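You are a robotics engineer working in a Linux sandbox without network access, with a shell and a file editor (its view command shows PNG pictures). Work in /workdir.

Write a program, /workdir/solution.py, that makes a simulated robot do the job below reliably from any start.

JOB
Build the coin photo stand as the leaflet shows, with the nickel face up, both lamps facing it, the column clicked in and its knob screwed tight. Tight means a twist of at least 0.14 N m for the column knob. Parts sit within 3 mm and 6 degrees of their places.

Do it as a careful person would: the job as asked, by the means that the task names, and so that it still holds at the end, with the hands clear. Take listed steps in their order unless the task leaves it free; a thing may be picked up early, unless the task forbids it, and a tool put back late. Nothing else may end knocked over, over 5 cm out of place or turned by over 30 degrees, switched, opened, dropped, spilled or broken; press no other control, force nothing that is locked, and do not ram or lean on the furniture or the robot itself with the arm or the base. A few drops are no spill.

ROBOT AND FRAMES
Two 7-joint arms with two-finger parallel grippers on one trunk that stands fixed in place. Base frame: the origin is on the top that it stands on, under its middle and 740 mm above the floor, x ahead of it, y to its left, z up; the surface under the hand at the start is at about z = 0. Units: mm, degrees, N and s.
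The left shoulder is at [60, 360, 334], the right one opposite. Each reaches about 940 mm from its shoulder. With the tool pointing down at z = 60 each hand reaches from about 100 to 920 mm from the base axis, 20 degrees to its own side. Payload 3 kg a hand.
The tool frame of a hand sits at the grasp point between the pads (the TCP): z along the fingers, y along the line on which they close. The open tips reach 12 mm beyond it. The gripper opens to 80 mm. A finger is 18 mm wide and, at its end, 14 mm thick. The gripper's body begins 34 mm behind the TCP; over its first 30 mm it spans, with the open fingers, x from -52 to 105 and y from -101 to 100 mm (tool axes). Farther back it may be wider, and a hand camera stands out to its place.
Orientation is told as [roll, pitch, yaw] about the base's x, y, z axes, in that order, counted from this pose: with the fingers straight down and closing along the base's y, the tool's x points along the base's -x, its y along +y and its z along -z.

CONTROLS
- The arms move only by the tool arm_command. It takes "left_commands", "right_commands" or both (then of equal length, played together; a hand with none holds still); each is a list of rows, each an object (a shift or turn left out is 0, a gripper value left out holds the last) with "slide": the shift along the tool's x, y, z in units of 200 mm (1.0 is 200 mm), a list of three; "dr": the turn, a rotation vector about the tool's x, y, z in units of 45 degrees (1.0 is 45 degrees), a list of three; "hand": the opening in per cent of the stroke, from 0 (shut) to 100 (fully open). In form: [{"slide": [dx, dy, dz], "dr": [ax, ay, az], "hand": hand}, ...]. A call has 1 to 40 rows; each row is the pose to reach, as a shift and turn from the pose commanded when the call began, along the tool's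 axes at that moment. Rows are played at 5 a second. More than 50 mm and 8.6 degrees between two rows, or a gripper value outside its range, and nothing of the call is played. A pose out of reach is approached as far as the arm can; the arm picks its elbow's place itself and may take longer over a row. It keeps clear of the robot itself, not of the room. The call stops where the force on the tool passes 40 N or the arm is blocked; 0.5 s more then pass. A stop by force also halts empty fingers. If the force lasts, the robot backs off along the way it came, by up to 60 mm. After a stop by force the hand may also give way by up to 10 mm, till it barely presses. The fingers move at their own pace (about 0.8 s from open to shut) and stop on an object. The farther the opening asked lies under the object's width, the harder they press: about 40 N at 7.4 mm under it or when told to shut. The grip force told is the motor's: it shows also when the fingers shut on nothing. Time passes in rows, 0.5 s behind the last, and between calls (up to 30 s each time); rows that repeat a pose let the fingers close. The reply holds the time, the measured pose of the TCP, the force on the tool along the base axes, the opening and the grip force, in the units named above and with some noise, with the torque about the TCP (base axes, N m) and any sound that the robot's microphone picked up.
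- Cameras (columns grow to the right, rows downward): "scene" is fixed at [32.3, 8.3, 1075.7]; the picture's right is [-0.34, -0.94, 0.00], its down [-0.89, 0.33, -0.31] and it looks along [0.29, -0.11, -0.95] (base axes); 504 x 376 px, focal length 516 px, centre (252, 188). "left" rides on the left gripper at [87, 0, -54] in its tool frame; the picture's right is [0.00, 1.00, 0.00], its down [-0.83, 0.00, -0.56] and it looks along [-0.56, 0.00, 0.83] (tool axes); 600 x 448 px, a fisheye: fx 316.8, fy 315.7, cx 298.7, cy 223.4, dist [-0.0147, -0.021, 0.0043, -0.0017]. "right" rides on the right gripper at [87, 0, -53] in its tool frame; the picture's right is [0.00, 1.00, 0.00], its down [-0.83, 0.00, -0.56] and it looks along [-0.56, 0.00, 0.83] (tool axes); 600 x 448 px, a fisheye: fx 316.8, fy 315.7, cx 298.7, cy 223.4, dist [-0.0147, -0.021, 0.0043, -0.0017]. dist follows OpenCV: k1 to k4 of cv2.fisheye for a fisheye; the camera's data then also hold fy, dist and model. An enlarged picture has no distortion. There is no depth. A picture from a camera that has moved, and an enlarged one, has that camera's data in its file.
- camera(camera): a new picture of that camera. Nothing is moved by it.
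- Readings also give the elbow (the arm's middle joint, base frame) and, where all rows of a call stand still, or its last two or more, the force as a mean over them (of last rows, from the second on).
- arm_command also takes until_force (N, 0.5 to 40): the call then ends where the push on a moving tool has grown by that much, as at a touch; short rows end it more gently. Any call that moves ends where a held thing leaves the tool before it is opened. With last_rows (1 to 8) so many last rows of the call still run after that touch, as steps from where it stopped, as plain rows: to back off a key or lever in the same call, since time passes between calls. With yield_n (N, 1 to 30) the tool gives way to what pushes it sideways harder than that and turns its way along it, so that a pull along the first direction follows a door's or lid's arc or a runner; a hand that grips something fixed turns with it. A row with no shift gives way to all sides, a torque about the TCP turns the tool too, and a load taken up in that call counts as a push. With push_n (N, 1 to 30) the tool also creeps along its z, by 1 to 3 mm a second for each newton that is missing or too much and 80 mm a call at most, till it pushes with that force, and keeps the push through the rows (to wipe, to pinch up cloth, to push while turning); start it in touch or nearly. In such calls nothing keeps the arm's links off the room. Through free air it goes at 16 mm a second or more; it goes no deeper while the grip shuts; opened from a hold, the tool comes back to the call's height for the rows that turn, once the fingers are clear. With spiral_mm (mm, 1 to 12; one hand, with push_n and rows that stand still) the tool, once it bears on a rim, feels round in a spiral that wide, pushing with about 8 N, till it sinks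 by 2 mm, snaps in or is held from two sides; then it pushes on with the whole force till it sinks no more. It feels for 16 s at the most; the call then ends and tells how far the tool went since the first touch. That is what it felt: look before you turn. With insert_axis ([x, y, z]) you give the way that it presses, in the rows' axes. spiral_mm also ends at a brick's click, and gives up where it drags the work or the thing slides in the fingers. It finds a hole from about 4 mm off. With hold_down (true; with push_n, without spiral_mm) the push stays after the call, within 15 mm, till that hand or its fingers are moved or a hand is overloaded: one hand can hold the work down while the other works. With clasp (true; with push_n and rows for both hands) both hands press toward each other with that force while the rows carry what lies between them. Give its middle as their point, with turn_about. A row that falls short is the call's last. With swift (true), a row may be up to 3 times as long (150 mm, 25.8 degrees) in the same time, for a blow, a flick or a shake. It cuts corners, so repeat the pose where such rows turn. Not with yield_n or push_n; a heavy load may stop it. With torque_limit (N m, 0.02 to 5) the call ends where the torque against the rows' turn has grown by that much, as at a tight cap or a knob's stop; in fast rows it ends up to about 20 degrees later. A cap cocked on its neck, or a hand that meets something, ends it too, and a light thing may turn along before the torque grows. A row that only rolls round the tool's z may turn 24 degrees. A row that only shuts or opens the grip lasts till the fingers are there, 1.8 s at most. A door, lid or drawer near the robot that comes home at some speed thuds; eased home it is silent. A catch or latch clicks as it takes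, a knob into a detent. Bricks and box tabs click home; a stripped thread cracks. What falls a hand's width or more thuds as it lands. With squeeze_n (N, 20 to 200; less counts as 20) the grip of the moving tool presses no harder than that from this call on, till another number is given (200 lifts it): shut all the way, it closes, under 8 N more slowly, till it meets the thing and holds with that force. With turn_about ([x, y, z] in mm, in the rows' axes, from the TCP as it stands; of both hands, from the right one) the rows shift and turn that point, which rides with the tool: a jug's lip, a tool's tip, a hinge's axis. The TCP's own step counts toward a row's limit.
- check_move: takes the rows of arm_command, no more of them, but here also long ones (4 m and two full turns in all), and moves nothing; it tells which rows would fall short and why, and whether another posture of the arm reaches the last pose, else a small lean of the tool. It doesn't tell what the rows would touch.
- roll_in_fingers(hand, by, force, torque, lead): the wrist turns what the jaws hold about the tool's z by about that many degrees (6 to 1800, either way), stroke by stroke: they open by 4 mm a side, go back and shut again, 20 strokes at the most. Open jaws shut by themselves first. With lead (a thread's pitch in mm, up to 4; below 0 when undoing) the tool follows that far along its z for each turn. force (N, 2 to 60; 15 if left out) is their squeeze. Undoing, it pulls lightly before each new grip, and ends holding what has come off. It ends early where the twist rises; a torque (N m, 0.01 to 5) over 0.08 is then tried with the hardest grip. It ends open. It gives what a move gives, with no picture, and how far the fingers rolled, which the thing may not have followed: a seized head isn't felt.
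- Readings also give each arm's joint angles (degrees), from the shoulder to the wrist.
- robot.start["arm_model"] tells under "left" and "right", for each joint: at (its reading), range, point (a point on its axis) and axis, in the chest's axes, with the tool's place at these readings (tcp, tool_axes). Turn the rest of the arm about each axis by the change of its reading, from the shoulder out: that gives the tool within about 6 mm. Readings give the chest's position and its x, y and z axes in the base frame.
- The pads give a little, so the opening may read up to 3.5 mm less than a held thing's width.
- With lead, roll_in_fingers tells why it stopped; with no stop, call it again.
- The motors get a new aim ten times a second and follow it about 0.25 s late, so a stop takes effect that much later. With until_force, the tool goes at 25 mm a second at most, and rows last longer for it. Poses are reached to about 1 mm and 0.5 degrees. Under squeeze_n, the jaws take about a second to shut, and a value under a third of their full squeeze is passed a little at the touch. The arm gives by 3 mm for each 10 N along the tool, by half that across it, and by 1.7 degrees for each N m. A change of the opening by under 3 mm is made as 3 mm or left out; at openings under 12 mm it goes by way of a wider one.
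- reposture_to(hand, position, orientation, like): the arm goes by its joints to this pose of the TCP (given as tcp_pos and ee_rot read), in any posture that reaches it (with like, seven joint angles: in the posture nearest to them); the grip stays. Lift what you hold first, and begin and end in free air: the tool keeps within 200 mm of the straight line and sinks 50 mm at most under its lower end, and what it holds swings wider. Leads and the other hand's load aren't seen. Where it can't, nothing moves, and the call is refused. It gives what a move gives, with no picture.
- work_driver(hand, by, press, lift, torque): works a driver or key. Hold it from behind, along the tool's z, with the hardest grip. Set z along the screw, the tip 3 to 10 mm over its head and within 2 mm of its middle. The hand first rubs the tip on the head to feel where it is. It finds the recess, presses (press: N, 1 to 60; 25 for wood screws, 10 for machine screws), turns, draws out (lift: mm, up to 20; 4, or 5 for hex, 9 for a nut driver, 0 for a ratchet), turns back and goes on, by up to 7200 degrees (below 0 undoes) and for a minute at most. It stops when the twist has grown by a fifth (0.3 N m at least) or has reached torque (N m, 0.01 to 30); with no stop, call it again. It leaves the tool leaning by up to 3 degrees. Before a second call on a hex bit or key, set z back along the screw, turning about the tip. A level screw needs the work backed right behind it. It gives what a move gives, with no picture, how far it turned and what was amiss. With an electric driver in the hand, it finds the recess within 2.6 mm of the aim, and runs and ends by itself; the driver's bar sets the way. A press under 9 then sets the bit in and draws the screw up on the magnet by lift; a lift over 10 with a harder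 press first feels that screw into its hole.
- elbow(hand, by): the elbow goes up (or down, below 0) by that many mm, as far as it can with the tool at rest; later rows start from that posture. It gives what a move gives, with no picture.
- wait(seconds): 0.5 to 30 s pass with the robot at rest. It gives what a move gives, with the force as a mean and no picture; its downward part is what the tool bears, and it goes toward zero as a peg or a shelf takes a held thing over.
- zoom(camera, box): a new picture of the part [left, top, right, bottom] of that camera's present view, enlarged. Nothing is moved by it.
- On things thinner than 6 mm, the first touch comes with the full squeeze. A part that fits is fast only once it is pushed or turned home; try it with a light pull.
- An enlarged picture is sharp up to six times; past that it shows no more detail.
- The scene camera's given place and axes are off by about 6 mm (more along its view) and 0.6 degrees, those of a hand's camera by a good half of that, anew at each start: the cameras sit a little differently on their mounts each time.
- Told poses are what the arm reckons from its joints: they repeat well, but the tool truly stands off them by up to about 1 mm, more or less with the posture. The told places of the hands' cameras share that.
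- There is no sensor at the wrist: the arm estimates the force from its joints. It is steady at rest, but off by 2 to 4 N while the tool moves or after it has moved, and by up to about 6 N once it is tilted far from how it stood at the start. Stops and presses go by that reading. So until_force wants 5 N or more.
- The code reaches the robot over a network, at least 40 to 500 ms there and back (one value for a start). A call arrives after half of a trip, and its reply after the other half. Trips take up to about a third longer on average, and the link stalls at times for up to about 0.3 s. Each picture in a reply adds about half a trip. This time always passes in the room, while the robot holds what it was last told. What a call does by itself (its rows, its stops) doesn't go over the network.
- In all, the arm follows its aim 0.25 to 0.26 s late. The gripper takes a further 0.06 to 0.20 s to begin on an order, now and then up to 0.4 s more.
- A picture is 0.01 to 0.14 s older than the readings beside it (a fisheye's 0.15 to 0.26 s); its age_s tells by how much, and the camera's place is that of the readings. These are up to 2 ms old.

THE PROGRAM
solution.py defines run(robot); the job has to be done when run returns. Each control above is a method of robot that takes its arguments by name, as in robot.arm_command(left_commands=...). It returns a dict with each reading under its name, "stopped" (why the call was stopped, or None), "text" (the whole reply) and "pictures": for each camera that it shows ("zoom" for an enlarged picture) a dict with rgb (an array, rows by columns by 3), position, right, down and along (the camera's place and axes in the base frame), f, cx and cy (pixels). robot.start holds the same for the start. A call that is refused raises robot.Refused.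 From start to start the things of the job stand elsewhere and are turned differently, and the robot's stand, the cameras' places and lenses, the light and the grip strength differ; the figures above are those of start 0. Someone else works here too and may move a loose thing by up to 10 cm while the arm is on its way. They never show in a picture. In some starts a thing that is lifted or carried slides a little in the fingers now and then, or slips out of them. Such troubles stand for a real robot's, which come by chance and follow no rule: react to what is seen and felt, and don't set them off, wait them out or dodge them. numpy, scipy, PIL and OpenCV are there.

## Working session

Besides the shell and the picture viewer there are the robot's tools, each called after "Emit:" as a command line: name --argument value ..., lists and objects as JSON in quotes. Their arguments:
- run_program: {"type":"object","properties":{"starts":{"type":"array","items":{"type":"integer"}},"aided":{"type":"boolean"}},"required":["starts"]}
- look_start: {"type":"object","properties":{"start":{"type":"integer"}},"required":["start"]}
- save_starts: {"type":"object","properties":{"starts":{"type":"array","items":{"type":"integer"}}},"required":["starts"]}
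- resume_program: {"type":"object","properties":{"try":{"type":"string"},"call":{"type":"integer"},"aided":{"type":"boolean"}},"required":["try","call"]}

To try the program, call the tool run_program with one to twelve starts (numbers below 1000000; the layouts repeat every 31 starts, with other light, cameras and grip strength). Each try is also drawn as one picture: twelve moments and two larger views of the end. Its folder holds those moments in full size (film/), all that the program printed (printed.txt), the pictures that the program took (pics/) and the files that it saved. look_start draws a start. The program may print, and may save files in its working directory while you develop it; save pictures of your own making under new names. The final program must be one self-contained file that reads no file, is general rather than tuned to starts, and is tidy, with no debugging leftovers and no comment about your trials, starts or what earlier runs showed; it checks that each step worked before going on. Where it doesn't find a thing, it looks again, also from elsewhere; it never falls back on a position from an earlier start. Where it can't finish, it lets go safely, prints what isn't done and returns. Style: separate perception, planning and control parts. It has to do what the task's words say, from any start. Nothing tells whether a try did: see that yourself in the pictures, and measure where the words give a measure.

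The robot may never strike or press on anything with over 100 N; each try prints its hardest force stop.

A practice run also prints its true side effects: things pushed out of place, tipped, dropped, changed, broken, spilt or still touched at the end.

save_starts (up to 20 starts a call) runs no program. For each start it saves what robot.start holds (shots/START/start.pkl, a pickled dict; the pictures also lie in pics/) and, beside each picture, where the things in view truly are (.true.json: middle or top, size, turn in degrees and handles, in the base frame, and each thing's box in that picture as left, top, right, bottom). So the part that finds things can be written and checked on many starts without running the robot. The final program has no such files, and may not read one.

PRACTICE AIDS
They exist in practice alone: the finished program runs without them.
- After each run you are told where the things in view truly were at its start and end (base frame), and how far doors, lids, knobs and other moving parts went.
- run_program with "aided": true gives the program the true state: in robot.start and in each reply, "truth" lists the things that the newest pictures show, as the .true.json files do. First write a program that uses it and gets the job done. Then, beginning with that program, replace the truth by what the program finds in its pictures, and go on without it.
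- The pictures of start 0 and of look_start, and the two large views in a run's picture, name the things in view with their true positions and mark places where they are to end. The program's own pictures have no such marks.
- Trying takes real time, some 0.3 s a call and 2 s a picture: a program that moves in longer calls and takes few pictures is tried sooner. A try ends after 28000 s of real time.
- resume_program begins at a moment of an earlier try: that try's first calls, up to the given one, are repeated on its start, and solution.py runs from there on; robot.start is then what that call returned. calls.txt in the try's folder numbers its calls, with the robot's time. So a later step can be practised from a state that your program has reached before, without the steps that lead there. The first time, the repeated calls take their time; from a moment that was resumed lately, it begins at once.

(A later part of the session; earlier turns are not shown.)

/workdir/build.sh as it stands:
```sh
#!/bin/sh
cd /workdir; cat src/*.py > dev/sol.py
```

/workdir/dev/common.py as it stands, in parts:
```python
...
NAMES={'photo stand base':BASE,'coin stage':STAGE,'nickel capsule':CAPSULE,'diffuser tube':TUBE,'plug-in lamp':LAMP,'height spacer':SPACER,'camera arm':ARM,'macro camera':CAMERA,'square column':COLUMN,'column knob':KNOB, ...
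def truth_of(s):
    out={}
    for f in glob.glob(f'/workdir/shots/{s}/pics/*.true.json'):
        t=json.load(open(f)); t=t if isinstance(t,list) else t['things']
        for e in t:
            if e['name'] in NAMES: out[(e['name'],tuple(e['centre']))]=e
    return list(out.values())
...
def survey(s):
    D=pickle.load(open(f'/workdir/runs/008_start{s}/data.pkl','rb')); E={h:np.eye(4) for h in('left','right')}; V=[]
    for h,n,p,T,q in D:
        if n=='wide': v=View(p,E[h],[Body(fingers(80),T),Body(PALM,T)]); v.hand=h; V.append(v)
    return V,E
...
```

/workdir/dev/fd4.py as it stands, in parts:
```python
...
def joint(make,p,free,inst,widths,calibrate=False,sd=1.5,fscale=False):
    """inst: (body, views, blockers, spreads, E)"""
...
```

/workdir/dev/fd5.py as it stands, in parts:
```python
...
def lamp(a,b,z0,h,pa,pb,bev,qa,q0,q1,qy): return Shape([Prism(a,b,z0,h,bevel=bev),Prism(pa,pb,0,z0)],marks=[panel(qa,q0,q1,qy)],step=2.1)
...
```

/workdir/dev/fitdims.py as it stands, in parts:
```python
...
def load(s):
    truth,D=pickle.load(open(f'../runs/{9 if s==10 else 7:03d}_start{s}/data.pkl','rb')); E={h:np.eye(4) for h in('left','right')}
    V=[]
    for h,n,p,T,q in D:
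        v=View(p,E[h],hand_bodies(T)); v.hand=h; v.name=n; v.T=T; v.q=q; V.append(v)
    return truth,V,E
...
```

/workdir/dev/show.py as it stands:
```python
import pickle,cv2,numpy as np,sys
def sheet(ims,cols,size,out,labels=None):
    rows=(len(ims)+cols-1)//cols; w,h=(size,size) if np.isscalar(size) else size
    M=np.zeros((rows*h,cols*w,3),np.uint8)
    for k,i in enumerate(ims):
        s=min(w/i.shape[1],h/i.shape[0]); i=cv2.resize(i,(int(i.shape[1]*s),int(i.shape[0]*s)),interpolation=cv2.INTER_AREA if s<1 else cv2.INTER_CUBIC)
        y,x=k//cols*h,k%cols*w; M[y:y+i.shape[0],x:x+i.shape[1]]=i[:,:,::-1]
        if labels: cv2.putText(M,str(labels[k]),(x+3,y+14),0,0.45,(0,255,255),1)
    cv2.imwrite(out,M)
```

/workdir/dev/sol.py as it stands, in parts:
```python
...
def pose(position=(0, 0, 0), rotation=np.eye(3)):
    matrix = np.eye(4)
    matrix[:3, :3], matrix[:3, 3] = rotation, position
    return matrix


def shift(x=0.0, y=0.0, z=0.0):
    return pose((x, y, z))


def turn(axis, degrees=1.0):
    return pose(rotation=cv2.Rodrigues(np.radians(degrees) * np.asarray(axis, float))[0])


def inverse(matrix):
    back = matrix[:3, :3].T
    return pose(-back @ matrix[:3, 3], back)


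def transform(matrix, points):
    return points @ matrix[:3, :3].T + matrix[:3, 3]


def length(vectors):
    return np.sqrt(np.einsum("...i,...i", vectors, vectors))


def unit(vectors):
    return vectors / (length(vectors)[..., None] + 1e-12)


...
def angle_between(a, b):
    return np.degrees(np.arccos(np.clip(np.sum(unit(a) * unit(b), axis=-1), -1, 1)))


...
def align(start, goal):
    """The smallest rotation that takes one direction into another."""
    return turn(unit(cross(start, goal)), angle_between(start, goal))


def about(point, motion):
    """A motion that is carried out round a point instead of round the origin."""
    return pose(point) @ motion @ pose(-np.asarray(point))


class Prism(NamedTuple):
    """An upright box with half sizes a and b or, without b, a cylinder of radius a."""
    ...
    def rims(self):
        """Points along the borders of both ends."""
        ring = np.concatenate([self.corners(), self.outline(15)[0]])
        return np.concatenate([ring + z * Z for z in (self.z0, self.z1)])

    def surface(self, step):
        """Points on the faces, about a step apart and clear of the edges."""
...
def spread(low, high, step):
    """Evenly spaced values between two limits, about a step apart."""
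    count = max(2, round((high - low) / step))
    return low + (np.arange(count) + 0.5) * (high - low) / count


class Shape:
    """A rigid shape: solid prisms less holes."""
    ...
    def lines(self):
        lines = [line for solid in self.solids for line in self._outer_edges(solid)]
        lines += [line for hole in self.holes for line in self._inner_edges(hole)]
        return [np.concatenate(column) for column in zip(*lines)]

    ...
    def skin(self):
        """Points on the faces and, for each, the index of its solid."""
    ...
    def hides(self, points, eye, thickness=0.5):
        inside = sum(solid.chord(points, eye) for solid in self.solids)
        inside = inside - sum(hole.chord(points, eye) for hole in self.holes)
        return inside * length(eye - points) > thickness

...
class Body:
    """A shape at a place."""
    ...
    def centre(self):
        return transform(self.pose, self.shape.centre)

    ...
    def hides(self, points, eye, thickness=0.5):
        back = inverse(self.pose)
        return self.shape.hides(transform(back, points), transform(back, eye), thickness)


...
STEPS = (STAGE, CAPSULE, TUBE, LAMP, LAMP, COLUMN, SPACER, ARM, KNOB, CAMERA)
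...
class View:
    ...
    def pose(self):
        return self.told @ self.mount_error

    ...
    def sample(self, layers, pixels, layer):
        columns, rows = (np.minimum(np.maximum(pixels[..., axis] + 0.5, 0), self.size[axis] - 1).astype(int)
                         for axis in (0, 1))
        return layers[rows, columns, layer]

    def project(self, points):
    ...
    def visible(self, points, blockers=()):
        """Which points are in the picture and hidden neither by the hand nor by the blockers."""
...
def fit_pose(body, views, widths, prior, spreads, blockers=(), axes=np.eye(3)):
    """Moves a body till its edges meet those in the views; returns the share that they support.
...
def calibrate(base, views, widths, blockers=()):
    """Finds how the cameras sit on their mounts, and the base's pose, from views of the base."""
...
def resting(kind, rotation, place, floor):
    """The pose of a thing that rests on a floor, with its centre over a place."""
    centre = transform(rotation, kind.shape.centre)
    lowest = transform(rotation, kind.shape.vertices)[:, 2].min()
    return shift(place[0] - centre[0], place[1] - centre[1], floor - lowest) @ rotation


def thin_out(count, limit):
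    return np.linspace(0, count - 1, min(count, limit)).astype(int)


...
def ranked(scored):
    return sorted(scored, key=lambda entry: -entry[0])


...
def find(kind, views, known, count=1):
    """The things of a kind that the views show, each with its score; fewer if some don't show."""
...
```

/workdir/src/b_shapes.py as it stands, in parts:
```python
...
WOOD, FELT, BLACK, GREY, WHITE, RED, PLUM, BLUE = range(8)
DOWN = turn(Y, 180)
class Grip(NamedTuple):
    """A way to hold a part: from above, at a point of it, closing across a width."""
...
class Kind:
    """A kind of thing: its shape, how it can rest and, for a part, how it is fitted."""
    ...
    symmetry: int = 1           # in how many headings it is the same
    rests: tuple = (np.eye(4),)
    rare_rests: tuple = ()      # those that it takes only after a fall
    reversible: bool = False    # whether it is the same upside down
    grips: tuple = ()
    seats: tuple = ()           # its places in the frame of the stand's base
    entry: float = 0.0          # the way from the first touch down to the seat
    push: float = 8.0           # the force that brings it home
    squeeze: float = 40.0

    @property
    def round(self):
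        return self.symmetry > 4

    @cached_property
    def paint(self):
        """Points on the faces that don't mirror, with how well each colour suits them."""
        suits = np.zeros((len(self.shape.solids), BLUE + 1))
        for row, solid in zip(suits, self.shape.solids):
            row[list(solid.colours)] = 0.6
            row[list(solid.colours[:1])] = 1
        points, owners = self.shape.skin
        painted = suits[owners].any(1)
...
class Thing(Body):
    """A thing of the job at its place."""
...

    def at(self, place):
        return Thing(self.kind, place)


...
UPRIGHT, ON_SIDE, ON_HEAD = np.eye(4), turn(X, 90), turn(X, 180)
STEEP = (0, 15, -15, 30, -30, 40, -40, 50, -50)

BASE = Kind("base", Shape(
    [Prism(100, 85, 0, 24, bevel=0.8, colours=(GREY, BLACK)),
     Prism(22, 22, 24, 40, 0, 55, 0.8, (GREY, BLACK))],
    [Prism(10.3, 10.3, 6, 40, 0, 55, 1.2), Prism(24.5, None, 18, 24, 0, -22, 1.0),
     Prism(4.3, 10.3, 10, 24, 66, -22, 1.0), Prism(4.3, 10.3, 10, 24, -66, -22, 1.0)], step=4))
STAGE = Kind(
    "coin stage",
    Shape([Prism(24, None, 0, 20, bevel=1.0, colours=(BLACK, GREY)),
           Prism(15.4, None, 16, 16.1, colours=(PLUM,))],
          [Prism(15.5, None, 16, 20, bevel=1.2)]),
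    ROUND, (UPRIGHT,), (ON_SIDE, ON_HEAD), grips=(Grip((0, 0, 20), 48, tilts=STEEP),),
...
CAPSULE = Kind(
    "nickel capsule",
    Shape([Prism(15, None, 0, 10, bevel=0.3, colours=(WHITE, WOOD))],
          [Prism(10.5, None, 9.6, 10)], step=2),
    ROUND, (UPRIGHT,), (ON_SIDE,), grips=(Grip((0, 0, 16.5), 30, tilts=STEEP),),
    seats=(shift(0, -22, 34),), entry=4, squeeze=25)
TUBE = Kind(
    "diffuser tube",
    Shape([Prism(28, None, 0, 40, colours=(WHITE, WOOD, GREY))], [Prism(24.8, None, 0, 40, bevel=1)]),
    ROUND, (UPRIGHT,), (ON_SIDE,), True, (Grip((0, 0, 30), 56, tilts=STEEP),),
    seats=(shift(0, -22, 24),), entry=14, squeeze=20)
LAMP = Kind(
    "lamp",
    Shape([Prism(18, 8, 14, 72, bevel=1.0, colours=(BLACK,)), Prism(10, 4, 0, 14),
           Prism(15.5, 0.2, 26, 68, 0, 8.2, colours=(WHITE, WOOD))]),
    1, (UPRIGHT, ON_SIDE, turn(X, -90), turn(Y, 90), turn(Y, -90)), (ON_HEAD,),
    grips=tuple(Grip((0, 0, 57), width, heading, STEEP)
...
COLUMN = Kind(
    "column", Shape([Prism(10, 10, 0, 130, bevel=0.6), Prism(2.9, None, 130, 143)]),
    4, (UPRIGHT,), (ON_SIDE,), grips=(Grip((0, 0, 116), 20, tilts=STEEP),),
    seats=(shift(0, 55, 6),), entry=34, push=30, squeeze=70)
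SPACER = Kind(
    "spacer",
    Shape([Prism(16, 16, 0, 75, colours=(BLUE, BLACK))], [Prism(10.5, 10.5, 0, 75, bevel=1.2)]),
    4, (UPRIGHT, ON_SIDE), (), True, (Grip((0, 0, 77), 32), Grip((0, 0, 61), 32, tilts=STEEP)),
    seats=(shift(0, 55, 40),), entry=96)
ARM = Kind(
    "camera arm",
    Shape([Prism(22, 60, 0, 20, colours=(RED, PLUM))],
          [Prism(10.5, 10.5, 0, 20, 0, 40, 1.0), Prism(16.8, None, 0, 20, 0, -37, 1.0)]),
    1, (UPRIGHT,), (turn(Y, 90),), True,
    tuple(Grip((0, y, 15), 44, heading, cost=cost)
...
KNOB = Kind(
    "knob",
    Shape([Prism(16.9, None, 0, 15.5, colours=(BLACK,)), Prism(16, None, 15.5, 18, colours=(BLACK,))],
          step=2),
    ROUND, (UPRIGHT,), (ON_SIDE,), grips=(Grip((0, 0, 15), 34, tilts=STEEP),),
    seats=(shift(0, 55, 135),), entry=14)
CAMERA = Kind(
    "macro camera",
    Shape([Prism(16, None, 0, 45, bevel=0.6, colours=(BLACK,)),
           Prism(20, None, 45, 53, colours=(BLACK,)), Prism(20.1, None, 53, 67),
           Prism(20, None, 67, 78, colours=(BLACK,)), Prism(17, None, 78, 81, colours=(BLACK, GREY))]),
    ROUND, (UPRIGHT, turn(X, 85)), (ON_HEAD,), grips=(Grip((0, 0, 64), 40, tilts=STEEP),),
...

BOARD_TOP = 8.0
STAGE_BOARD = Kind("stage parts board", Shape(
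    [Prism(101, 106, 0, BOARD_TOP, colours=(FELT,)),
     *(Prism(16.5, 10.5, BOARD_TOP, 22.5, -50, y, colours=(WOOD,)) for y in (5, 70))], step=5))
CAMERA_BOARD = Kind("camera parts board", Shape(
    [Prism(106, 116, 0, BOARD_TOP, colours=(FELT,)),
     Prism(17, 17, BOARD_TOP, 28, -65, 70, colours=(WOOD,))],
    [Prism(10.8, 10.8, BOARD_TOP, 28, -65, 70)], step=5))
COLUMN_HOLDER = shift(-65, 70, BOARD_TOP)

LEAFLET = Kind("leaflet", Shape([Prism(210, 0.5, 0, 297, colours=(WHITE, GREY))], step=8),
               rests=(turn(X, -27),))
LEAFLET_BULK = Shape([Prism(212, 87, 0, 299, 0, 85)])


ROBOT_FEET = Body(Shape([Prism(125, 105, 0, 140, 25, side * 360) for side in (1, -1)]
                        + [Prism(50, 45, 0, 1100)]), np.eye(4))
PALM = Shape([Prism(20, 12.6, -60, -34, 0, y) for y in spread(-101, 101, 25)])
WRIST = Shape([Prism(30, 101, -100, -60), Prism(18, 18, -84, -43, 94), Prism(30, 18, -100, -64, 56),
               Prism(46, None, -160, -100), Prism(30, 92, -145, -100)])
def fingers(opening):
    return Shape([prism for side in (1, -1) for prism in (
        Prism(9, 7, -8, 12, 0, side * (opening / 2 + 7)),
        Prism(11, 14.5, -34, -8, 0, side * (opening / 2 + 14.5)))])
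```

```bash
cd /workdir; cat > src/f_kin.py <<'E'


# ======================================================================================
# Planning: the arms' kinematics
# ======================================================================================

SIDES = {"left": 1, "right": -1}
JOINT_AXES = (2, 1, 2, 1, 2, 1, 2)
LINKS = np.array([(0, 0, 0), (0, 0, 0), (0, 0, 316), (82.5, 0, 0), (-82.5, 0, 384), (0, 0, 0), (-88, 0, 0)])
TOOL_LENGTH = 207.0
JOINT_LOW = np.array([-164, -99, -164, 6, -164, -33, -209.0])
JOINT_HIGH = np.array([164, 99, 164, 174, 164, 179, 119.0])
PARKED = np.array([0, -35, 0, 105, 0, 110, -45.0])
CAMERA_MOUNT = shift(87, 0, -54) @ turn(Y, -34.2) @ turn(Z, 90)
# Balls that cover an arm: the joint that carries each, its centre there and its radius.
ARM_BALLS = ((2, (0, 0, -70), 62), (2, (0, 0, 0), 62), (3, (0, 55, 0), 68), (3, (0, -55, 0), 68),
             (3, (-82, 0, 70), 62), (3, (-82, 0, 160), 62), (3, (-82, 0, 240), 75),
             (4, (0, 50, -80), 58), (4, (0, -50, -80), 58), (4, (0, 65, 0), 64), (4, (0, -65, 0), 64),
             (5, (-45, 0, 0), 70), (6, (0, 0, -5), 62))
BALL_RADII = np.array([radius for _, _, radius in ARM_BALLS], float)


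def shoulder(side):
    return np.array([60, 360 * SIDES[side], 334.0])


def spins(axis, angles):
    """Rotations about a coordinate axis by angles in radians."""
    first, second = (axis + 1) % 3, (axis + 2) % 3
    matrices = np.zeros((len(angles), 3, 3))
    matrices[:, axis, axis] = 1
    matrices[:, first, first] = matrices[:, second, second] = np.cos(angles)
    matrices[:, second, first], matrices[:, first, second] = np.sin(angles), -np.sin(angles)
    return matrices


def forward(side, postures):
    """For each posture, the tool's pose and the centres of the balls that cover the arm."""
    angles = np.radians(np.atleast_2d(postures))
    angles[:, ::2] *= -SIDES[side]
    place, axes, frames = shoulder(side), np.eye(3), []
    for axis, link, angle in zip(JOINT_AXES, LINKS, angles.T):
        place, axes = place + axes @ link, axes @ spins(axis, angle)
        frames.append((place, axes))
    tools = np.tile(np.eye(4), (len(angles), 1, 1))
    tools[:, :3, :3], tools[:, :3, 3] = axes, place + TOOL_LENGTH * axes[:, :, 2]
    return tools, np.stack([frames[joint][0] + frames[joint][1] @ centre for joint, centre, _ in ARM_BALLS], 1)


def postures_for(side, tool, last_joint=np.arange(-204, 116, 4.0)):
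    """The postures that reach a tool pose, solved in closed form for each angle of the last joint."""
    mirror = np.array([1, -SIDES[side], 1])
    axes, place = tool[:3, :3] * mirror * mirror[:, None], (tool[:3, 3] - shoulder(side)) * mirror
    q7 = np.radians(last_joint)
    hand = axes @ spins(2, -q7)
    wrist = place - TOOL_LENGTH * axes[:, 2] - hand @ LINKS[6]
    upper, lower = LINKS[2] + LINKS[3], LINKS[4]
    found = []
    with np.errstate(invalid="ignore"):
        bend = (length(wrist) ** 2 - upper @ upper - lower @ lower) / (2 * length(upper) * length(lower))
        q4 = np.arccos(bend) + np.radians(angle_between(upper, lower))
        in_forearm, in_hand = upper @ spins(1, q4) + lower, np.einsum("nji,nj->ni", hand, wrist)
        swing = np.arccos(in_forearm[:, 2] / np.hypot(in_hand[:, 0], in_hand[:, 2]))
        for q6 in np.array([swing, -swing]) - np.arctan2(in_hand[:, 0], in_hand[:, 2]):
            in_wrist = np.einsum("nij,nj->ni", spins(1, q6), in_hand)
            q5 = np.arctan2(in_forearm[:, 1], in_forearm[:, 0]) - np.arctan2(in_wrist[:, 1], in_wrist[:, 0])
            arm = hand @ spins(1, -q6) @ spins(2, -q5) @ spins(1, -q4)
            for sign in (1, -1):
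                q1 = np.arctan2(sign * arm[:, 1, 2], sign * arm[:, 0, 2])
                q3 = np.arctan2(sign * arm[:, 2, 1], -sign * arm[:, 2, 0])
                angles = np.degrees([q1, sign * np.arccos(arm[:, 2, 2]), q3, q4, q5, q6])
                found.append(np.vstack([(angles + 180) % 360 - 180, last_joint]).T)
    found = np.concatenate(found)
    return found[np.all((found > JOINT_LOW + 4) & (found < JOINT_HIGH - 4), axis=1)]


def posture_near(side, tool, posture):
    """The posture for a tool pose that is nearest to a given one, or None."""
    found = postures_for(side, tool, posture[6] + np.arange(-40, 40.1, 1))
    return found[length(found - posture).argmin()] if len(found) else None


def strain(postures):
    """How unwelcome postures are: twisted, near the joints' stops or nearly stretched."""
    room = np.minimum(postures - JOINT_LOW, JOINT_HIGH - postures)
    return ((postures[:, 2] / 70) ** 2 + (postures[:, 4] / 120) ** 2 + (postures[:, 0] / 120) ** 2
            + (np.maximum(0, 22 - room) ** 2).sum(1) / 120 + np.maximum(0, 55 - postures[:, 3]) / 10)
E
cat > src/g_plan.py <<'E'


# ======================================================================================
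# Planning: free space, grasps and routes
# ======================================================================================

NEAR = 25.0
APPROACH = 30.0


@lru_cache
def hand_points(opening):
    """Points on the hand in the tool frame, and the room that each should keep."""
    parts = ((fingers(opening), 6, 0.5), (PALM, 11, 5), (WRIST, 20, 10))
    points = [np.concatenate([np.concatenate([solid.surface(step), solid.rims()]) for solid in shape.solids])
              for shape, step, _ in parts]
    return np.concatenate(points), np.concatenate([np.full(len(some), room)
                                                   for some, (_, _, room) in zip(points, parts)])


def way_out(tool):
    """The direction, as near to upward as can be, in which open fingers leave a part."""
    return unit(Z - tool[2, 1] * tool[:3, 1])


def raised(tool, height):
    return shift(z=height) @ tool


class Grasp(NamedTuple):
    side: str
    tool: np.ndarray
    posture: np.ndarray
    opening: float
    cost: float


class Transfer(NamedTuple):
    """Taking a part up and bringing it to a goal, which is a seat or a place to set it down."""
    pick: Grasp
    place: Grasp
    grip: Grip
    goal: np.ndarray
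    seat: np.ndarray | None
    cost: float


class World:
    """What stands where, and how much room that leaves."""

    def __init__(self):
        self.things = []
        self.wall = NEAREST_WALL
        self.unexplored = [Body(Shape([Prism(400, 900, 0, 268, 560)]), np.eye(4))]

    def the(self, kind):
        return next(thing for thing in self.things if thing.kind is kind)

    def blockers(self, *ignore):
        return [thing.bulk for thing in self.things if thing not in ignore]

    def obstacles(self, side, *ignore):
        other = next(name for name in SIDES if name != side)
        return [*room_bodies(self.wall), *self.unexplored, parked_arm(other), *self.blockers(*ignore)]

    def seat_pose(self, seat):
        return self.the(BASE).pose @ seat


@lru_cache
def room_bodies(wall):
    """The table, the walls, the shelf and the robot's fixed parts."""
    prisms = [Prism(2000, 2000, -200, 0), Prism(200, 2000, 0, 2000, 970), Prism(200, 2000, 630, 2000, 700),
              Prism(2000, 200, 0, 2000, 0, wall - 200),
              *(Prism(80, None, 0, 400, *shoulder(side)[:2]) for side in SIDES), *ROBOT_FEET.shape.solids]
    return [Body(Shape([prism]), np.eye(4)) for prism in prisms]


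@lru_cache
def parked_arm(side):
    tools, balls = forward(side, PARKED)
    centres, radii = [*balls[0], transform(tools[0], -60 * Z)], [*BALL_RADII, 115]
    return Body(Shape([Prism(radius, None, z - radius, z + radius, x, y)
                       for (x, y, z), radius in zip(centres, radii)]), np.eye(4))


def gaps(points, rooms, obstacles):
    """For each obstacle and each set of points, the least spare room, up to NEAR."""
    spare = np.full((len(obstacles), len(points)), NEAR)
    reach = rooms.max() + NEAR
    low, high = points.min((0, 1)) - reach, points.max((0, 1)) + reach
    for row, body in zip(spare, obstacles):
        corners = transform(body.pose, body.shape.vertices)
        first, last = corners.min(0), corners.max(0)
        if np.all(first < high) and np.all(last > low):
            near = (points > first - reach) & (points < last + reach)
            sets, members = np.nonzero(near[..., 0] & near[..., 1] & near[..., 2])
            np.minimum.at(row, sets, body.distance(points[sets, members]) - rooms[members])
    return spare


def crowding(tools, opening, obstacles):
    """The cost of the hand's nearness to obstacles at these tool poses; infinite where it touches."""
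    points, rooms = hand_points(round(opening))
    spare = gaps(np.array([transform(tool, points) for tool in tools]), rooms, obstacles).min(1)
    return np.inf if spare.min() < 0 else (np.maximum(0, 1 - spare / 9) ** 2).sum() * 3


def best_posture(side, tool, ends, obstacles, start=None):
    """The best posture at a tool pose from which the arm also gets to the poses `ends`, and its cost."""
    found = postures_for(side, tool)
    costs = strain(found) + (0 if start is None else np.abs(found - start).max(1) / 90)
    order = np.argsort(costs)[:60:2]
    if len(order) == 0:
        return None, np.inf
    spare = gaps(forward(side, found[order])[1], BALL_RADII, obstacles).min(0)
    for index in order[spare > 8][:6]:
        others = [posture_near(side, end, found[index]) for end in ends]
        if all(other is not None and np.abs(other - found[index]).max() < 45 for other in others):
            return found[index], costs[index] + strain(np.array([found[index], *others])).max() / 2
    return None, np.inf


def grasps_at(tool, width, rise, obstacles, sides):
    """For each arm that can, the grasp at a tool pose which it can enter and leave from above."""
    if tool[2, 2] > -0.45 or abs(tool[2, 1]) > 0.6:
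        return []
    sweep = [pose(step * way_out(tool)) @ tool for step in (0, 15, 35, 65)]
    cost, opening = np.inf, width
    for spare, extra in ((13, 0), (7, 1.5)):
        if cost > 2 + extra:
            cost, opening = min((cost, opening),
                                (extra + crowding(sweep, width + spare, obstacles[sides[0]]), width + spare))
    if cost == np.inf:
        return []
    found = [(side, *best_posture(side, tool, [raised(tool, rise)], obstacles[side])) for side in sides]
    return [Grasp(side, tool, posture, opening, cost + effort) for side, posture, effort in found
            if posture is not None]


def holds(kind):
    """The ways to hold a kind of part, the best first: cost, grip and tool pose in the part's frame."""
    found = []
    for grip in kind.grips:
        for tilt in grip.tilts:
            for back in (0, 5, 10, 14) if abs(tilt) >= 30 else (0,):
                tool = pose(grip.point) @ turn(Z, grip.heading) @ DOWN @ turn(Y, tilt) @ shift(z=-back)
                found.append((grip.cost + abs(tilt) / 5 + back / 7, grip, tool))
    return sorted(found, key=lambda hold: hold[0])


def same_poses(part):
    """The poses that all describe a part as it lies."""
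    ends = [part.pose]
    if part.kind.reversible:
        ends.append(part.pose @ about(part.shape.centre, turn(Y, 180)))
    return [end @ twin for end in ends for twin in part.kind.twins]


def picks(world, part, grip, hold, sides):
    """For each arm that can, its best grasp of a part in a given hold."""
    obstacles = {side: world.obstacles(side) for side in sides}
    found = [grasp for place in same_poses(part)
             for grasp in grasps_at(place @ hold, grip.width, 90, obstacles, sides)]
    return {grasp.side: grasp for grasp in sorted(found, key=lambda grasp: -grasp.cost)}


def best_place(world, part, goals, grip, hold, side, rise):
    """The best grasp for letting a part go at one of the goals, and that goal."""
    found = [(grasp, goal) for goal in goals for grasp in grasps_at(
        goal @ hold, grip.width, rise, {side: [*world.obstacles(side, part), Body(part.shape, goal)]}, [side])]
    return min(found, key=lambda entry: entry[0].cost, default=(None, None))


def plan_fitting(world, part, sides, limit):
    """The best transfer of a part straight to a free seat, if one costs less than the limit."""
    kind, best = part.kind, None
    seats = [seat for seat in kind.seats if not any(thing.seat is seat for thing in world.things)]
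    for cost, grip, hold in holds(kind):
        if cost >= limit:
            break
        for side, pick in picks(world, part, grip, hold, sides).items():
            for seat in seats if cost + pick.cost < limit else ():
                goals = [world.seat_pose(seat) @ twin for twin in kind.twins]
                place, goal = best_place(world, part, goals, grip, hold, side, kind.entry + 45)
                if place and cost + pick.cost + place.cost < limit:
                    limit = cost + pick.cost + place.cost
                    best = Transfer(pick, place, grip, goal, seat, limit)
    return best


def free_spots(world, part):
    """Places on the table or on a board where a part may be set down, the best first."""
    grid = np.array([(x, y, 0.0) for x in range(170, 620, 20) for y in range(-520, 340, 20)])
    boards = [thing for thing in world.things if thing.kind in (STAGE_BOARD, CAMERA_BOARD)]
    for board in boards:
        inset = np.abs(transform(inverse(board.pose), grid)[:, :2]) - board.shape.high[:2]
        grid[inset.max(1) < -25, 2] = BOARD_TOP
    others = [body for body in world.obstacles("left", part) if body.shape.high[2] > 0]
    low, high = (np.min([body.distance(grid + z * Z) for body in others], 0) for z in (4, 60))
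    on_board = grid[:, 2] > 0
    holders = [Body(Shape(board.shape.solids[1:]), board.pose) for board in boards]
    low[on_board] = np.min([body.distance(grid[on_board] + 4 * Z)
                            for body in (*holders, *world.blockers(part, *boards))], 0)
    worth = np.minimum(low, 70) + np.minimum(high, 110) - length(grid - world.the(BASE).centre) / 8
    spots = []
    for index in np.argsort(-worth):
        if low[index] > 42 and all(length(grid[index] - spot) > 55 for spot in spots):
            spots.append(grid[index])
    return spots[:14]


def plan_setting_down(world, part, sides):
    """The best transfer that sets a part down more upright, or where it can be gripped better."""
    kind, best, limit = part.kind, None, np.inf
    toppled = part.pose[2, 2] < -0.7 and not kind.reversible
    rest = (kind.rests + kind.rare_rests)[1] if toppled else UPRIGHT
    spots = free_spots(world, part)
    for cost, grip, hold in holds(kind):
        if cost + 4 >= limit:
            break
        for side, pick in picks(world, part, grip, hold, sides).items():
            for rank, spot in enumerate(spots):
                if cost + pick.cost + rank / 3 + 2 >= limit:
                    break
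                goals = [resting(kind, turn(Z, heading) @ rest, spot, spot[2]) for heading in range(0, 360, 30)]
                place, goal = best_place(world, part, goals, grip, hold, side, 60)
                total = place and cost + pick.cost + place.cost + rank / 3
                if place and total < limit and (toppled or fits_from(world, part, goal)):
                    best, limit = Transfer(pick, place, grip, goal, None, total), total
    return best


def fits_from(world, part, place):
    """Whether a part could be fitted with a good grasp if it stood at a place."""
    now, part.pose = part.pose, place
    try:
        return plan_fitting(world, part, list(SIDES), 14) is not None
    finally:
        part.pose = now


def plan_transfer(world, part, sides):
    """A part goes straight to its seat if a good grasp allows it, and else is set down first."""
    upright = abs(part.pose[2, 2]) > 0.7
    return (upright and plan_fitting(world, part, sides, 14) or plan_setting_down(world, part, sides)
            or plan_fitting(world, part, sides, np.inf))


def plan_look(world, side, start, thing, earlier=()):
    """Tool poses and postures from which a hand's camera sees a thing well, the best first."""
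    obstacles, blockers = world.obstacles(side), world.blockers(thing)
    points = thing.shape.lines[1][thin_out(len(thing.shape.lines[1]), 80)]
    points = transform(thing.pose, points[points[:, 2] > 2])
    options = []
    for heading, slant, distance in itertools.product(range(0, 360, 30), (12, 36), (140, 200, 290)):
        tool = turn(Z, heading) @ DOWN @ turn(Y, 24 - slant)
        sight = tool[:3, :3] @ turn(Y, -24)[:3, 2]
        eye = thing.centre - (distance + thing.shape.radius) * sight
        tool[:3, 3] = eye - tool[:3, :3] @ CAMERA_MOUNT[:3, 3]
        hidden = np.any([body.hides(points, eye) for body in blockers], 0).mean()
        alike = sum(max(0, 1 - angle_between(sight, view.pose[:3, 2]) / 50) for view in earlier)
        edge_on = 1 - abs(sight @ thing.pose[:3, 1]) if thing.kind is LAMP else 0
        options.append((8 * hidden + 5 * alike + 5 * edge_on + distance / 70 - slant / 30, tool))
    found = []
    for cost, tool in sorted(options, key=lambda option: option[0]):
        if len(found) < 6 and spare_room(tool[None], 80, None, obstacles).min() > 16:
            posture, effort = best_posture(side, tool, [], obstacles, start)
            found += [] if posture is None else [(cost + effort, tool, posture)]
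    return [option[1:] for option in sorted(found, key=lambda option: option[0])]


def spare_room(tools, opening, load, obstacles):
    """The least room round the hand and its load, a body in the tool frame, at each tool pose."""
    points, rooms = hand_points(round(opening))
    if load is not None:
        carried = np.concatenate([solid.rims() for solid in load.shape.solids] + [load.shape.skin[0][::3]])
        points = np.concatenate([points, transform(load.pose, carried)])
        rooms = np.concatenate([rooms, np.zeros(len(carried))])
    placed = points @ tools[:, :3, :3].transpose(0, 2, 1) + tools[:, None, :3, 3]
    return gaps(placed, rooms, obstacles).min(0)


def plan_route(side, start, goal, opening, load, obstacles):
    """Postures to pass through from a start to a goal, with straight joint moves between, or None."""
    def room_along(first, last):
        steps = np.linspace(first, last, int(np.abs(last - first).max() / 2.5) + 2)
        tools, balls = forward(side, steps)
        arm = gaps(balls, BALL_RADII, obstacles).min(0)
        if arm.min() < 0:
            return arm
        level = load is None or tools[:, 2, 2].max() < max(tools[0, 2, 2], tools[-1, 2, 2]) + 0.35
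        return np.minimum(arm + 10, spare_room(tools, opening, load, obstacles)) if level else -arm

    def is_free(route):
        for first, last in zip(route, route[1:]):
            room = room_along(first, last)
            ramp = np.arange(len(room)) * 3.0
            if np.any(room < np.minimum(20, np.minimum(room[0] + ramp, room[-1] + ramp[::-1]) - 3).clip(0)):
                return False
        return True

    def above(posture, height):
        higher = posture_near(side, raised(forward(side, posture)[0][0], height), posture) if height else None
        return [] if higher is None else [higher]

    heights = sorted(itertools.product((0, 60, 130, 210), repeat=2), key=sum)
    for first, last in heights:
        route = [start, *above(start, first), *above(goal, last), goal]
        if is_free(route):
            return route
    chance = np.random.default_rng(0)
    for attempt in range(60):
        middle = (start + goal) / 2 + chance.random() * (PARKED - (start + goal) / 2) * (0, 1, 1, 1, 1, 1, 0)
        middle = np.clip(middle + chance.normal(0, 5 + attempt / 2, 7), JOINT_LOW + 10, JOINT_HIGH - 10)
        route = [start, *above(start, 130), middle, *above(goal, 130), goal]
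        if is_free(route):
            return route
    return None
E
python - <<'E'
s=open('/workdir/src/b_shapes.py').read()
s=s.replace('''    squeeze: float = 40.0
''','''    squeeze: float = 40.0
    bulk: Shape | None = None   # what to keep clear of, where that is more than the shape
''')
s=s.replace('''    def at(self, place):''','''    @property
    def bulk(self):
        return Body(self.kind.bulk or self.shape, self.pose)

    def at(self, place):''')
a=s.index('BOARD_TOP = '); b=s.index('ROBOT_FEET')
s=s[:a]+'''BOARD_TOP = 8.0
COLUMN_HOLDER = shift(-65, 70, BOARD_TOP)


def board(name, a, b, holders, holes=()):
    """A parts board: felt with a wooden rim, and holders on it."""
    return Kind(name, Shape([Prism(a - 4, b - 4, 0, BOARD_TOP, colours=(FELT,)), *holders], holes, 5),
                bulk=Shape([Prism(a, b, 0, BOARD_TOP), *holders]))


STAGE_BOARD = board("stage parts board", 105, 110,
                    [Prism(16.5, 10.5, BOARD_TOP, 22.5, -50, y, colours=(WOOD,)) for y in (5, 70)])
CAMERA_BOARD = board("camera parts board", 110, 120, [Prism(17, 17, BOARD_TOP, 28, -65, 70, colours=(WOOD,))],
                     [Prism(10.8, 10.8, BOARD_TOP, 28, -65, 70)])
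LEAFLET = Kind("leaflet", Shape([Prism(210, 0.5, 0, 297, colours=(WHITE, GREY))], step=8),
               rests=(turn(X, -27),), bulk=Shape([Prism(214, 88, 0, 301, 0, 84)]))
NEAREST_WALL = -585.0

'''+s[b:]
open('/workdir/src/b_shapes.py','w').write(s)
E
./build.sh; cd dev; cat > cache.py <<'E'
from common import *
for s in map(int,sys.argv[1:]):
    V,E=survey(s); known=[]; tr=truth_of(s)
    for k in (BASE,LEAFLET,STAGE_BOARD,CAMERA_BOARD,ARM,SPACER,STAGE,COLUMN,CAMERA,TUBE,CAPSULE,KNOB,LAMP):
        if k is LEAFLET:
            t=[t for t in tr if 'leaflet' in t['name']][0]; known.append(Thing(k,shift(*t['centre'][:2],0)@turn(Z,t['yaw'])@shift(0,-96,0)@turn(X,-27))); continue
        r=find(k,V,known,2 if k is LAMP else 1); known+=[t for _,t in r]
        if k is BASE: calibrate(r[0][1],V,(8,5,3,2,1.2,.8))
    pickle.dump([(t.kind.name,t.pose) for t in known],open(f'world{s}.pkl','wb'))
E
export OMP_NUM_THREADS=1; python cache.py 0 1 4 5 6 8 & python cache.py 2 3 9 10 12 13; wait; ls world*
```

```text
world0.pkl
world1.pkl
world10.pkl
world12.pkl
world13.pkl
world2.pkl
world3.pkl
world4.pkl
world5.pkl
world6.pkl
world8.pkl
world9.pkl
```

```bash
cd /workdir/dev; cat > pl.py <<'E'
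from common import *
K={k.name:k for k in NAMES.values()}
def world_of(s):
    w=World(); w.unexplored=[]; w.things=[Thing(K[n],p) for n,p in pickle.load(open(f'world{s}.pkl','rb'))]
    w.wall=min(-585,w.the(CAMERA_BOARD).centre[1]-355); return w
def dry(w,s):
    out=[]; T0=time.time(); q={h:PARKED for h in SIDES}
    for k in STEPS:
        part=next(t for t in w.things if t.kind is k and t.seat is None)
        for it in range(4):
            t0=time.time(); tr=plan_transfer(w,part,list(SIDES)); t1=time.time()-t0
            if tr is None: out.append(f'!!{k.name} NONE {part.centre.round()} {part.pose[:3,2].round(1)} {t1:.0f}s'); part.seat=[x for x in k.seats if not any(t.seat is x for t in w.things)][0]; part.pose=w.seat_pose(part.seat); break
            h=tr.pick.side; looks=plan_look(w,h,q[h],part); fl=''
            pre=posture_near(h,pose(45*way_out(tr.pick.tool))@tr.pick.tool,tr.pick.posture)
            if not looks: fl+='!!nolook'
            else:
                r=plan_route(h,q[h],looks[0][1],80,None,w.obstacles(h)); fl+='!!' if r is None else str(len(r)-1)
                r=plan_route(h,looks[0][1],pre,tr.pick.opening,None,w.obstacles(h)); fl+='!!' if r is None else str(len(r)-1)
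            a=posture_near(h,raised(tr.pick.tool,60),tr.pick.posture); b=posture_near(h,raised(tr.place.tool,(k.entry if tr.seat is not None else 0)+25),tr.place.posture)
            r=plan_route(h,a,b,tr.grip.width,Body(k.shape,inverse(tr.pick.tool)@part.pose),w.obstacles(h,part)); fl+='!!' if r is None else str(len(r)-1)
            q={x:PARKED for x in SIDES}; q[h]=posture_near(h,raised(tr.place.tool,120),tr.place.posture)
            if q[h] is None: q[h]=b
            out.append(f"{k.name.split()[-1][:4]}{'' if tr.seat is not None else '>'+str(tr.goal[:2,3].round())} {h[0]} c{tr.cost:.0f} t{angle_between(tr.pick.tool[:3,2],-Z):.0f}/{angle_between(tr.place.tool[:3,2],-Z):.0f} r{fl} {t1:.0f}+{time.time()-t0-t1:.0f}s")
            part.pose=tr.goal; part.seat=tr.seat
            if tr.seat is not None: break
    print(s,'%.0fs'%(time.time()-T0),' | '.join(out),flush=True)
if __name__=='__main__':
    for s in map(int,sys.argv[1:]): dry(world_of(s),s)
E
export OMP_NUM_THREADS=1; timeout 550 python pl.py 0 & timeout 550 python pl.py 3; wait
```

```text
0 10s stag r c4 t1/0 r421 1+0s | caps r c9 t26/30 r112 2+0s | tube l c1 t0/0 r412 0+0s | !!lamp NONE [494. 265.  17.] [ 1.  -0.2  0. ] 0s | lamp r c2 t1/0 r411 0+0s | colu l c4 t1/0 r!!22 0+1s | spac r c8 t30/30 r412 1+0s | arm l c2 t1/0 r412 0+0s | knob l c11 t29/30 r122 2+0s | came l c5 t15/15 r121 0+0s
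3 12s stag l c3 t1/0 r411 1+0s | caps r c9 t30/30 r422 2+1s | tube l c1 t0/0 r412 0+0s | !!lamp NONE [507. 174.  18.] [ 1.  -0.1  0. ] 0s | lamp l c6 t15/15 r122 0+0s | colu l c6 t0/0 r122 0+0s | spac r c10 t30/30 r412 1+0s | arm l c3 t0/0 r!!12 0+1s | knob r c11 t39/40 r212 3+0s | came>[ 550. -420.] r c12 t45/40 r1!!!! 1+1s | came r c5 t0/0 r!!1!! 0+1s
```

```bash
cd /workdir; cat > src/e_track.py <<'E'


# ======================================================================================
# Perception: measuring things from near
# ======================================================================================

SUPPORTED = 0.3


def same_poses(thing):
    """The poses that all describe a thing as it lies."""
    ends = [thing.pose]
    if thing.kind.reversible:
        ends.append(thing.pose @ about(thing.shape.centre, turn(Y, 180)))
    return [end @ twin for end in ends for twin in thing.kind.twins]


def laid_flat(thing):
    """The pose in which a thing would rest flat on the table or on a board, if it is near one."""
    kind = thing.kind
    lean, place, rest = min(((angle_between(place[2, :3], rest[2, :3]), place, rest)
                             for place in same_poses(thing) for rest in kind.rests + kind.rare_rests),
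                            key=lambda option: option[0])
    rotation = align(place[:3, :3] @ rest[2, :3], Z) @ pose(rotation=place[:3, :3])
    flat = min((resting(kind, rotation, thing.centre, floor) for floor in (0, BOARD_TOP)),
               key=lambda flat: abs(transform(flat, kind.shape.centre)[2] - thing.centre[2]))
    return flat if lean < 9 and abs(transform(flat, kind.shape.centre)[2] - thing.centre[2]) < 5 else None


def unroll(thing):
    """Turns a round thing about its axis till its x lies level."""
    if thing.kind.round:
        thing.pose = thing.pose @ turn(Z, np.degrees(np.arctan2(-thing.pose[2, 0], thing.pose[2, 1] + 1e-9)))


def measure(thing, views, blockers, slack=0.03):
    """Refines a loose thing's pose; returns the share of its edges that the views support."""
    support = fit_pose(thing, views, (3, 1.8, 1, 0.6), thing.pose, (20, 20, 4, 10, 10, 20), blockers)
    unroll(thing)
    flat = laid_flat(thing)
    if flat is not None:
        level = thing.at(flat)
        level_support = fit_pose(level, views, (1.8, 1, 0.6), flat, (20, 20, 0.2, 0.05, 0.05, 20), blockers)
        if level_support > support * (1 - slack) - slack:
            thing.pose, support = level.pose, level_support
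    return support


def turn_lamp_right(lamp, views, blockers):
    """Turns a lamp's model so that its bright panel is where the views show it."""
    face = np.array([(x, 8.6, z) for x in spread(-12, 12, 6) for z in spread(30, 64, 6)])
    evidence = 0.0
    for side, place in ((1, lamp.pose), (-1, lamp.pose @ turn(Z, 180))):
        points = transform(place, face)
        for view in views:
            seen = view.visible(points, blockers)
            facing = unit(view.pose[:3, 3] - points.mean(0)) @ place[:3, 1]
            if view.distortion is not None and facing > 0.15 and seen.any():
                colours = view.sample(view.colours, view.project(points[seen]), slice(None)).mean(0)
                evidence += side * facing * seen.mean() * (1 - 2 * colours[[BLACK, FELT, PLUM]].sum())
    if evidence < 0:
        lamp.pose = lamp.pose @ turn(Z, 180)


def measure_held(part, tool, views, blockers):
    """Refines the pose of a part in the fingers, where it may have slid; returns its support."""
    axes, expected, tried = tool[:3, :3], part.pose, []
    for slid, tipped in ((0, 0), (4, 0), (9, 0), (15, 0), (2, 8), (2, -8), (3, 18), (3, -18)):
        trial = part.at(pose(-slid * way_out(tool)) @ about(tool[:3, 3], turn(axes[:, 1], tipped)) @ expected)
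        support = fit_pose(trial, views, (2, 1.2, 0.7, 0.45), trial.pose, (2, 1, 2, 0.7, 3, 0.7), blockers, axes)
        tried.append((support - 0.04 * bool(tried), trial.pose))
    support, part.pose = ranked(tried)[0]
    return support
E
python - <<'E'
s=open('src/g_plan.py').read()
a=s.index('def same_poses'); b=s.index('def picks')
s=s[:a]+s[b:]
s=s.replace("((fingers(opening), 6, 0.5), (PALM, 11, 5), (WRIST, 20, 10))","((fingers(opening), 6, 0.0), (PALM, 11, 1.5), (WRIST, 20, 8))")
s=s.replace("if tool[2, 2] > -0.45 or","if tool[2, 2] > -0.2 or")
s=s.replace("    if cost == np.inf:\n        return []\n","    if cost == np.inf:\n        return []\n    cost += (angle_between(tool[:3, 2], -Z) / 35) ** 2\n")
s=s.replace("grip.cost + abs(tilt) / 5 + back / 7","grip.cost + min(abs(tilt), 30) / 6 + back / 5")
a=s.index('def plan_setting_down'); b=s.index('def plan_look')
s=s[:a]+'''def plan_setting_down(world, part, sides, rest, is_useful):
    """The best transfer that sets a part down in a given way of resting, at a useful place."""
    kind, best, limit = part.kind, None, np.inf
    spots = free_spots(world, part)
    for cost, grip, hold in holds(kind):
        for side, pick in picks(world, part, grip, hold, sides).items() if cost + 4 < limit else ():
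            for rank, spot in enumerate(spots):
                so_far = cost + pick.cost + rank / 3
                if so_far + 2 >= limit:
                    break
                goals = [resting(kind, turn(Z, heading) @ rest, spot, spot[2]) for heading in range(0, 360, 30)]
                place, goal = best_place(world, part, goals, grip, hold, side, 60)
                if place and so_far + place.cost < limit:
                    now, part.pose = part.pose, goal
                    if is_useful():
                        limit = so_far + place.cost
                        best = Transfer(pick, place, grip, goal, None, limit)
                    part.pose = now
                    if best and not is_useful.cheap:
                        return best
    return best


def plan_transfer(world, part, sides):
    """A part goes straight to its seat if a good grasp allows it; else it is first stood up or moved."""
    def fitting(arms=tuple(SIDES), limit=14):
        return plan_fitting(world, part, arms, limit)

    def standing(arms=tuple(SIDES)):
        return plan_setting_down(world, part, arms, UPRIGHT, fitting)

    fitting.cheap, standing.cheap = True, False
    kind = part.kind
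    height = abs(part.pose[2, 2]) if kind.reversible else part.pose[2, 2]
    lying = min((kind.rests + kind.rare_rests)[1:], key=lambda rest: abs(rest[2, 2]) - rest[2, :2] @ part.pose[2, :2])
    return (height > 0.7 and fitting(sides) or height > -0.3 and standing(sides)
            or height < 0.7 and plan_setting_down(world, part, sides, lying, standing) or fitting(sides, np.inf))


'''+s[b:]
open('src/g_plan.py','w').write(s)
s=open('src/b_shapes.py').read()
s=s.replace("STEEP = (0, 15, -15, 30, -30, 40, -40, 50, -50)","STEEP = (0, *(side * tilt for tilt in (15, 30, 45, 60, 75, 90) for side in (1, -1)))")
s=s.replace("Grip((0, 0, 16.5), 30","Grip((0, 0, 16.6), 30")
open('src/b_shapes.py','w').write(s)
s=open('dev/pl.py').read()
s=s.replace("; return w\n","\n    for t in w.things:\n        if t.kind.seats: unroll(t)\n        f=laid_flat(t)\n        if f is not None: t.pose=f\n    return w\n")
open('dev/pl.py','w').write(s)
E
./build.sh; cd dev; export OMP_NUM_THREADS=1; timeout 550 python pl.py 0 1 4 5 6 8 & timeout 550 python pl.py 2 3 9 10 12 13; wait
```

```text
2 6s stag r c3 t0/0 r412 0+0s | caps r c5 t0/0 r112 0+0s | tube r c1 t0/0 r112 0+0s | lamp l c1 t0/0 r411 0+0s | lamp>[550. 320.] l c15 t60/30 r112 0+0s | lamp l c1 t0/0 r!!13 0+0s | colu r c2 t0/0 r422 0+0s | spac l c5 t0/0 r412 0+0s | arm l c3 t0/0 r112 0+0s | knob l c5 t0/0 r121 1+0s | came l c2 t0/0 r121 0+0s
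3 20s stag l c3 t0/0 r411 0+0s | caps r c7 t0/0 r4!!2 2+1s | tube l c1 t0/0 r412 0+0s | lamp>[370. 300.] l c12 t15/75 r12!! 4+0s | lamp r c2 t0/0 r!!11 0+0s | lamp l c6 t15/15 r422 0+0s | colu l c3 t0/0 r122 0+0s | spac r c10 t30/30 r412 1+0s | arm l c3 t0/0 r!!12 0+0s | knob r c12 t45/45 r212 4+0s | came>[ 570. -420.] r c10 t25/60 r1!!!! 2+1s | came r c4 t0/0 r112 0+0s
0 29s stag r c3 t0/0 r411 0+0s | caps r c8 t16/0 r131 3+0s | tube l c1 t0/0 r412 0+0s | lamp>[139. -98.] r c9 t0/0 r!!12 9+1s | lamp>[170. -80.] r c13 t45/45 r323 10+1s | lamp l c1 t0/0 r4!!!! 0+1s | lamp r c1 t0/0 r411 0+0s | colu l c1 t0/0 r!!22 0+1s | spac l c4 t0/0 r112 0+0s | arm l c2 t0/0 r112 0+0s | knob l c5 t0/0 r1!!!! 1+1s | came l c5 t15/15 r121 0+0s
9 18s stag r c3 t0/0 r412 1+0s | caps r c10 t10/30 r122 3+0s | tube r c1 t0/0 r112 0+0s | lamp r c2 t0/0 r111 0+0s | lamp>[170.  40.] l c15 t45/45 r312 1+0s | lamp r c1 t0/0 r4!!!! 0+1s | colu l c2 t0/0 r!!22 0+0s | spac>[170. 100.] l c14 t15/75 r13!! 8+1s | spac r c4 t0/0 r42!! 0+0s | arm l c3 t0/0 r412 0+0s | knob l c4 t0/0 r111 0+0s | came l c1 t0/0 r111 0+0s
1 15s stag r c3 t0/0 r411 0+0s | caps r c5 t0/0 r121 0+0s | tube r c1 t0/0 r112 0+0s | lamp r c1 t0/0 r112 0+0s | lamp>[550. 320.] l c13 t45/45 r411 2+0s | lamp l c3 t0/0 r111 0+0s | colu r c2 t0/0 r422 0+0s | spac>[550. 320.] l c12 t45/45 r!!1!! 7+1s | spac l c4 t0/0 r213 0+0s | arm l c3 t0/0 r112 0+0s | knob l c7 t0/0 r131 1+0s | came l c1 t0/0 r111 0+0s
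4 12s stag l c3 t0/0 r411 0+0s | caps r c6 t0/0 r4!!1 1+1s | tube l c1 t0/0 r412 0+0s | lamp>[ 170. -140.] r c14 t15/75 r413 3+0s | lamp l c2 t0/0 r4!!1 0+1s | lamp l c1 t0/0 r113 0+0s | colu l c3 t0/0 r121 0+0s | spac l c4 t0/0 r112 0+0s | !!camera arm NONE [ 206. -337.   15.] [-0.2 -0.   1. ] 1s | knob r c7 t0/0 r31!! 1+1s | came r c5 t15/15 r122 1+0s
10 23s stag l c4 t0/0 r411 1+0s | caps l c8 t0/0 r111 3+0s | tube l c1 t0/0 r112 0+0s | lamp>[ 450. -100.] r c15 t15/75 r!!3!! 3+1s | lamp l c1 t0/0 r412 0+0s | lamp r c7 t0/0 r423 0+1s | colu l c4 t15/15 r!!11 0+0s | spac>[ 450. -100.] r c14 t15/75 r423 4+1s | spac l c4 t0/0 r412 0+0s | arm l c5 t0/0 r1!!!! 0+1s | knob r c11 t30/30 r322 3+0s | came r c8 t15/15 r122 2+0s
5 16s stag r c3 t0/0 r412 0+0s | caps l c12 t45/45 r113 3+0s | tube r c1 t0/0 r!!12 0+0s | lamp r c1 t0/0 r111 0+0s | lamp>[190.  80.] r c12 t45/45 r144 3+1s | lamp r c1 t0/0 r1!!!! 0+1s | colu l c1 t0/0 r!!21 0+0s | spac l c4 t0/0 r112 0+0s | arm l c3 t0/0 r112 0+0s | knob l c13 t30/30 r1!!!! 3+1s | came>[190.  80.] r c9 t40/45 r424 1+1s | came r c1 t0/0 r1!!!! 0+1s
12 14s stag r c3 t0/0 r412 0+0s | caps r c10 t26/30 r123 3+0s | tube r c1 t0/0 r112 0+0s | lamp r c1 t0/0 r111 0+0s | lamp l c1 t0/0 r412 0+0s | colu l c1 t0/0 r121 0+0s | spac>[170. -60.] r c20 t15/75 r21!! 4+1s | spac l c4 t0/0 r4!!!! 0+1s | arm l c8 t15/15 r122 0+0s | knob l c10 t15/15 r131 3+0s | came l c1 t0/0 r111 0+0s
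13 9s stag r c3 t0/0 r411 0+0s | caps r c10 t24/30 r123 3+0s | tube r c1 t0/0 r112 0+0s | lamp l c3 t0/0 r421 0+0s | lamp r c1 t0/0 r!!12 0+0s | colu l c2 t0/0 r!!22 0+0s | spac l c4 t0/0 r112 0+0s | arm l c3 t0/0 r112 0+0s | knob l c9 t15/15 r122 3+0s | came l c1 t0/0 r111 0+0s
6 24s stag l c3 t0/0 r411 0+0s | caps r c9 t1/30 r421 4+0s | tube l c1 t0/0 r411 0+0s | !!lamp NONE [517. 130.  18.] [ 1.  0. -0.] 0s | lamp r c2 t0/0 r411 0+0s | colu l c4 t15/15 r!!11 0+0s | spac>[ 570. -480.] r c13 t45/45 r421 8+0s | spac r c9 t30/30 r112 1+0s | arm l c4 t0/0 r!!23 0+0s | !!knob NONE [ 211. -481.   13.] [0.4 0.1 0.9] 7s | came r c6 t15/15 r422 1+0s
8 8s stag r c3 t0/0 r423 0+0s | caps r c6 t0/0 r132 1+0s | tube r c1 t0/0 r113 0+0s | lamp r c1 t0/0 r112 0+0s | lamp r c7 t15/15 r14!! 0+1s | colu l c1 t0/0 r!!21 0+1s | spac l c6 t15/15 r1!!2 0+0s | arm l c2 t0/0 r113 0+0s | knob l c7 t0/0 r111 2+0s | came l c2 t0/0 r112 0+0s
```

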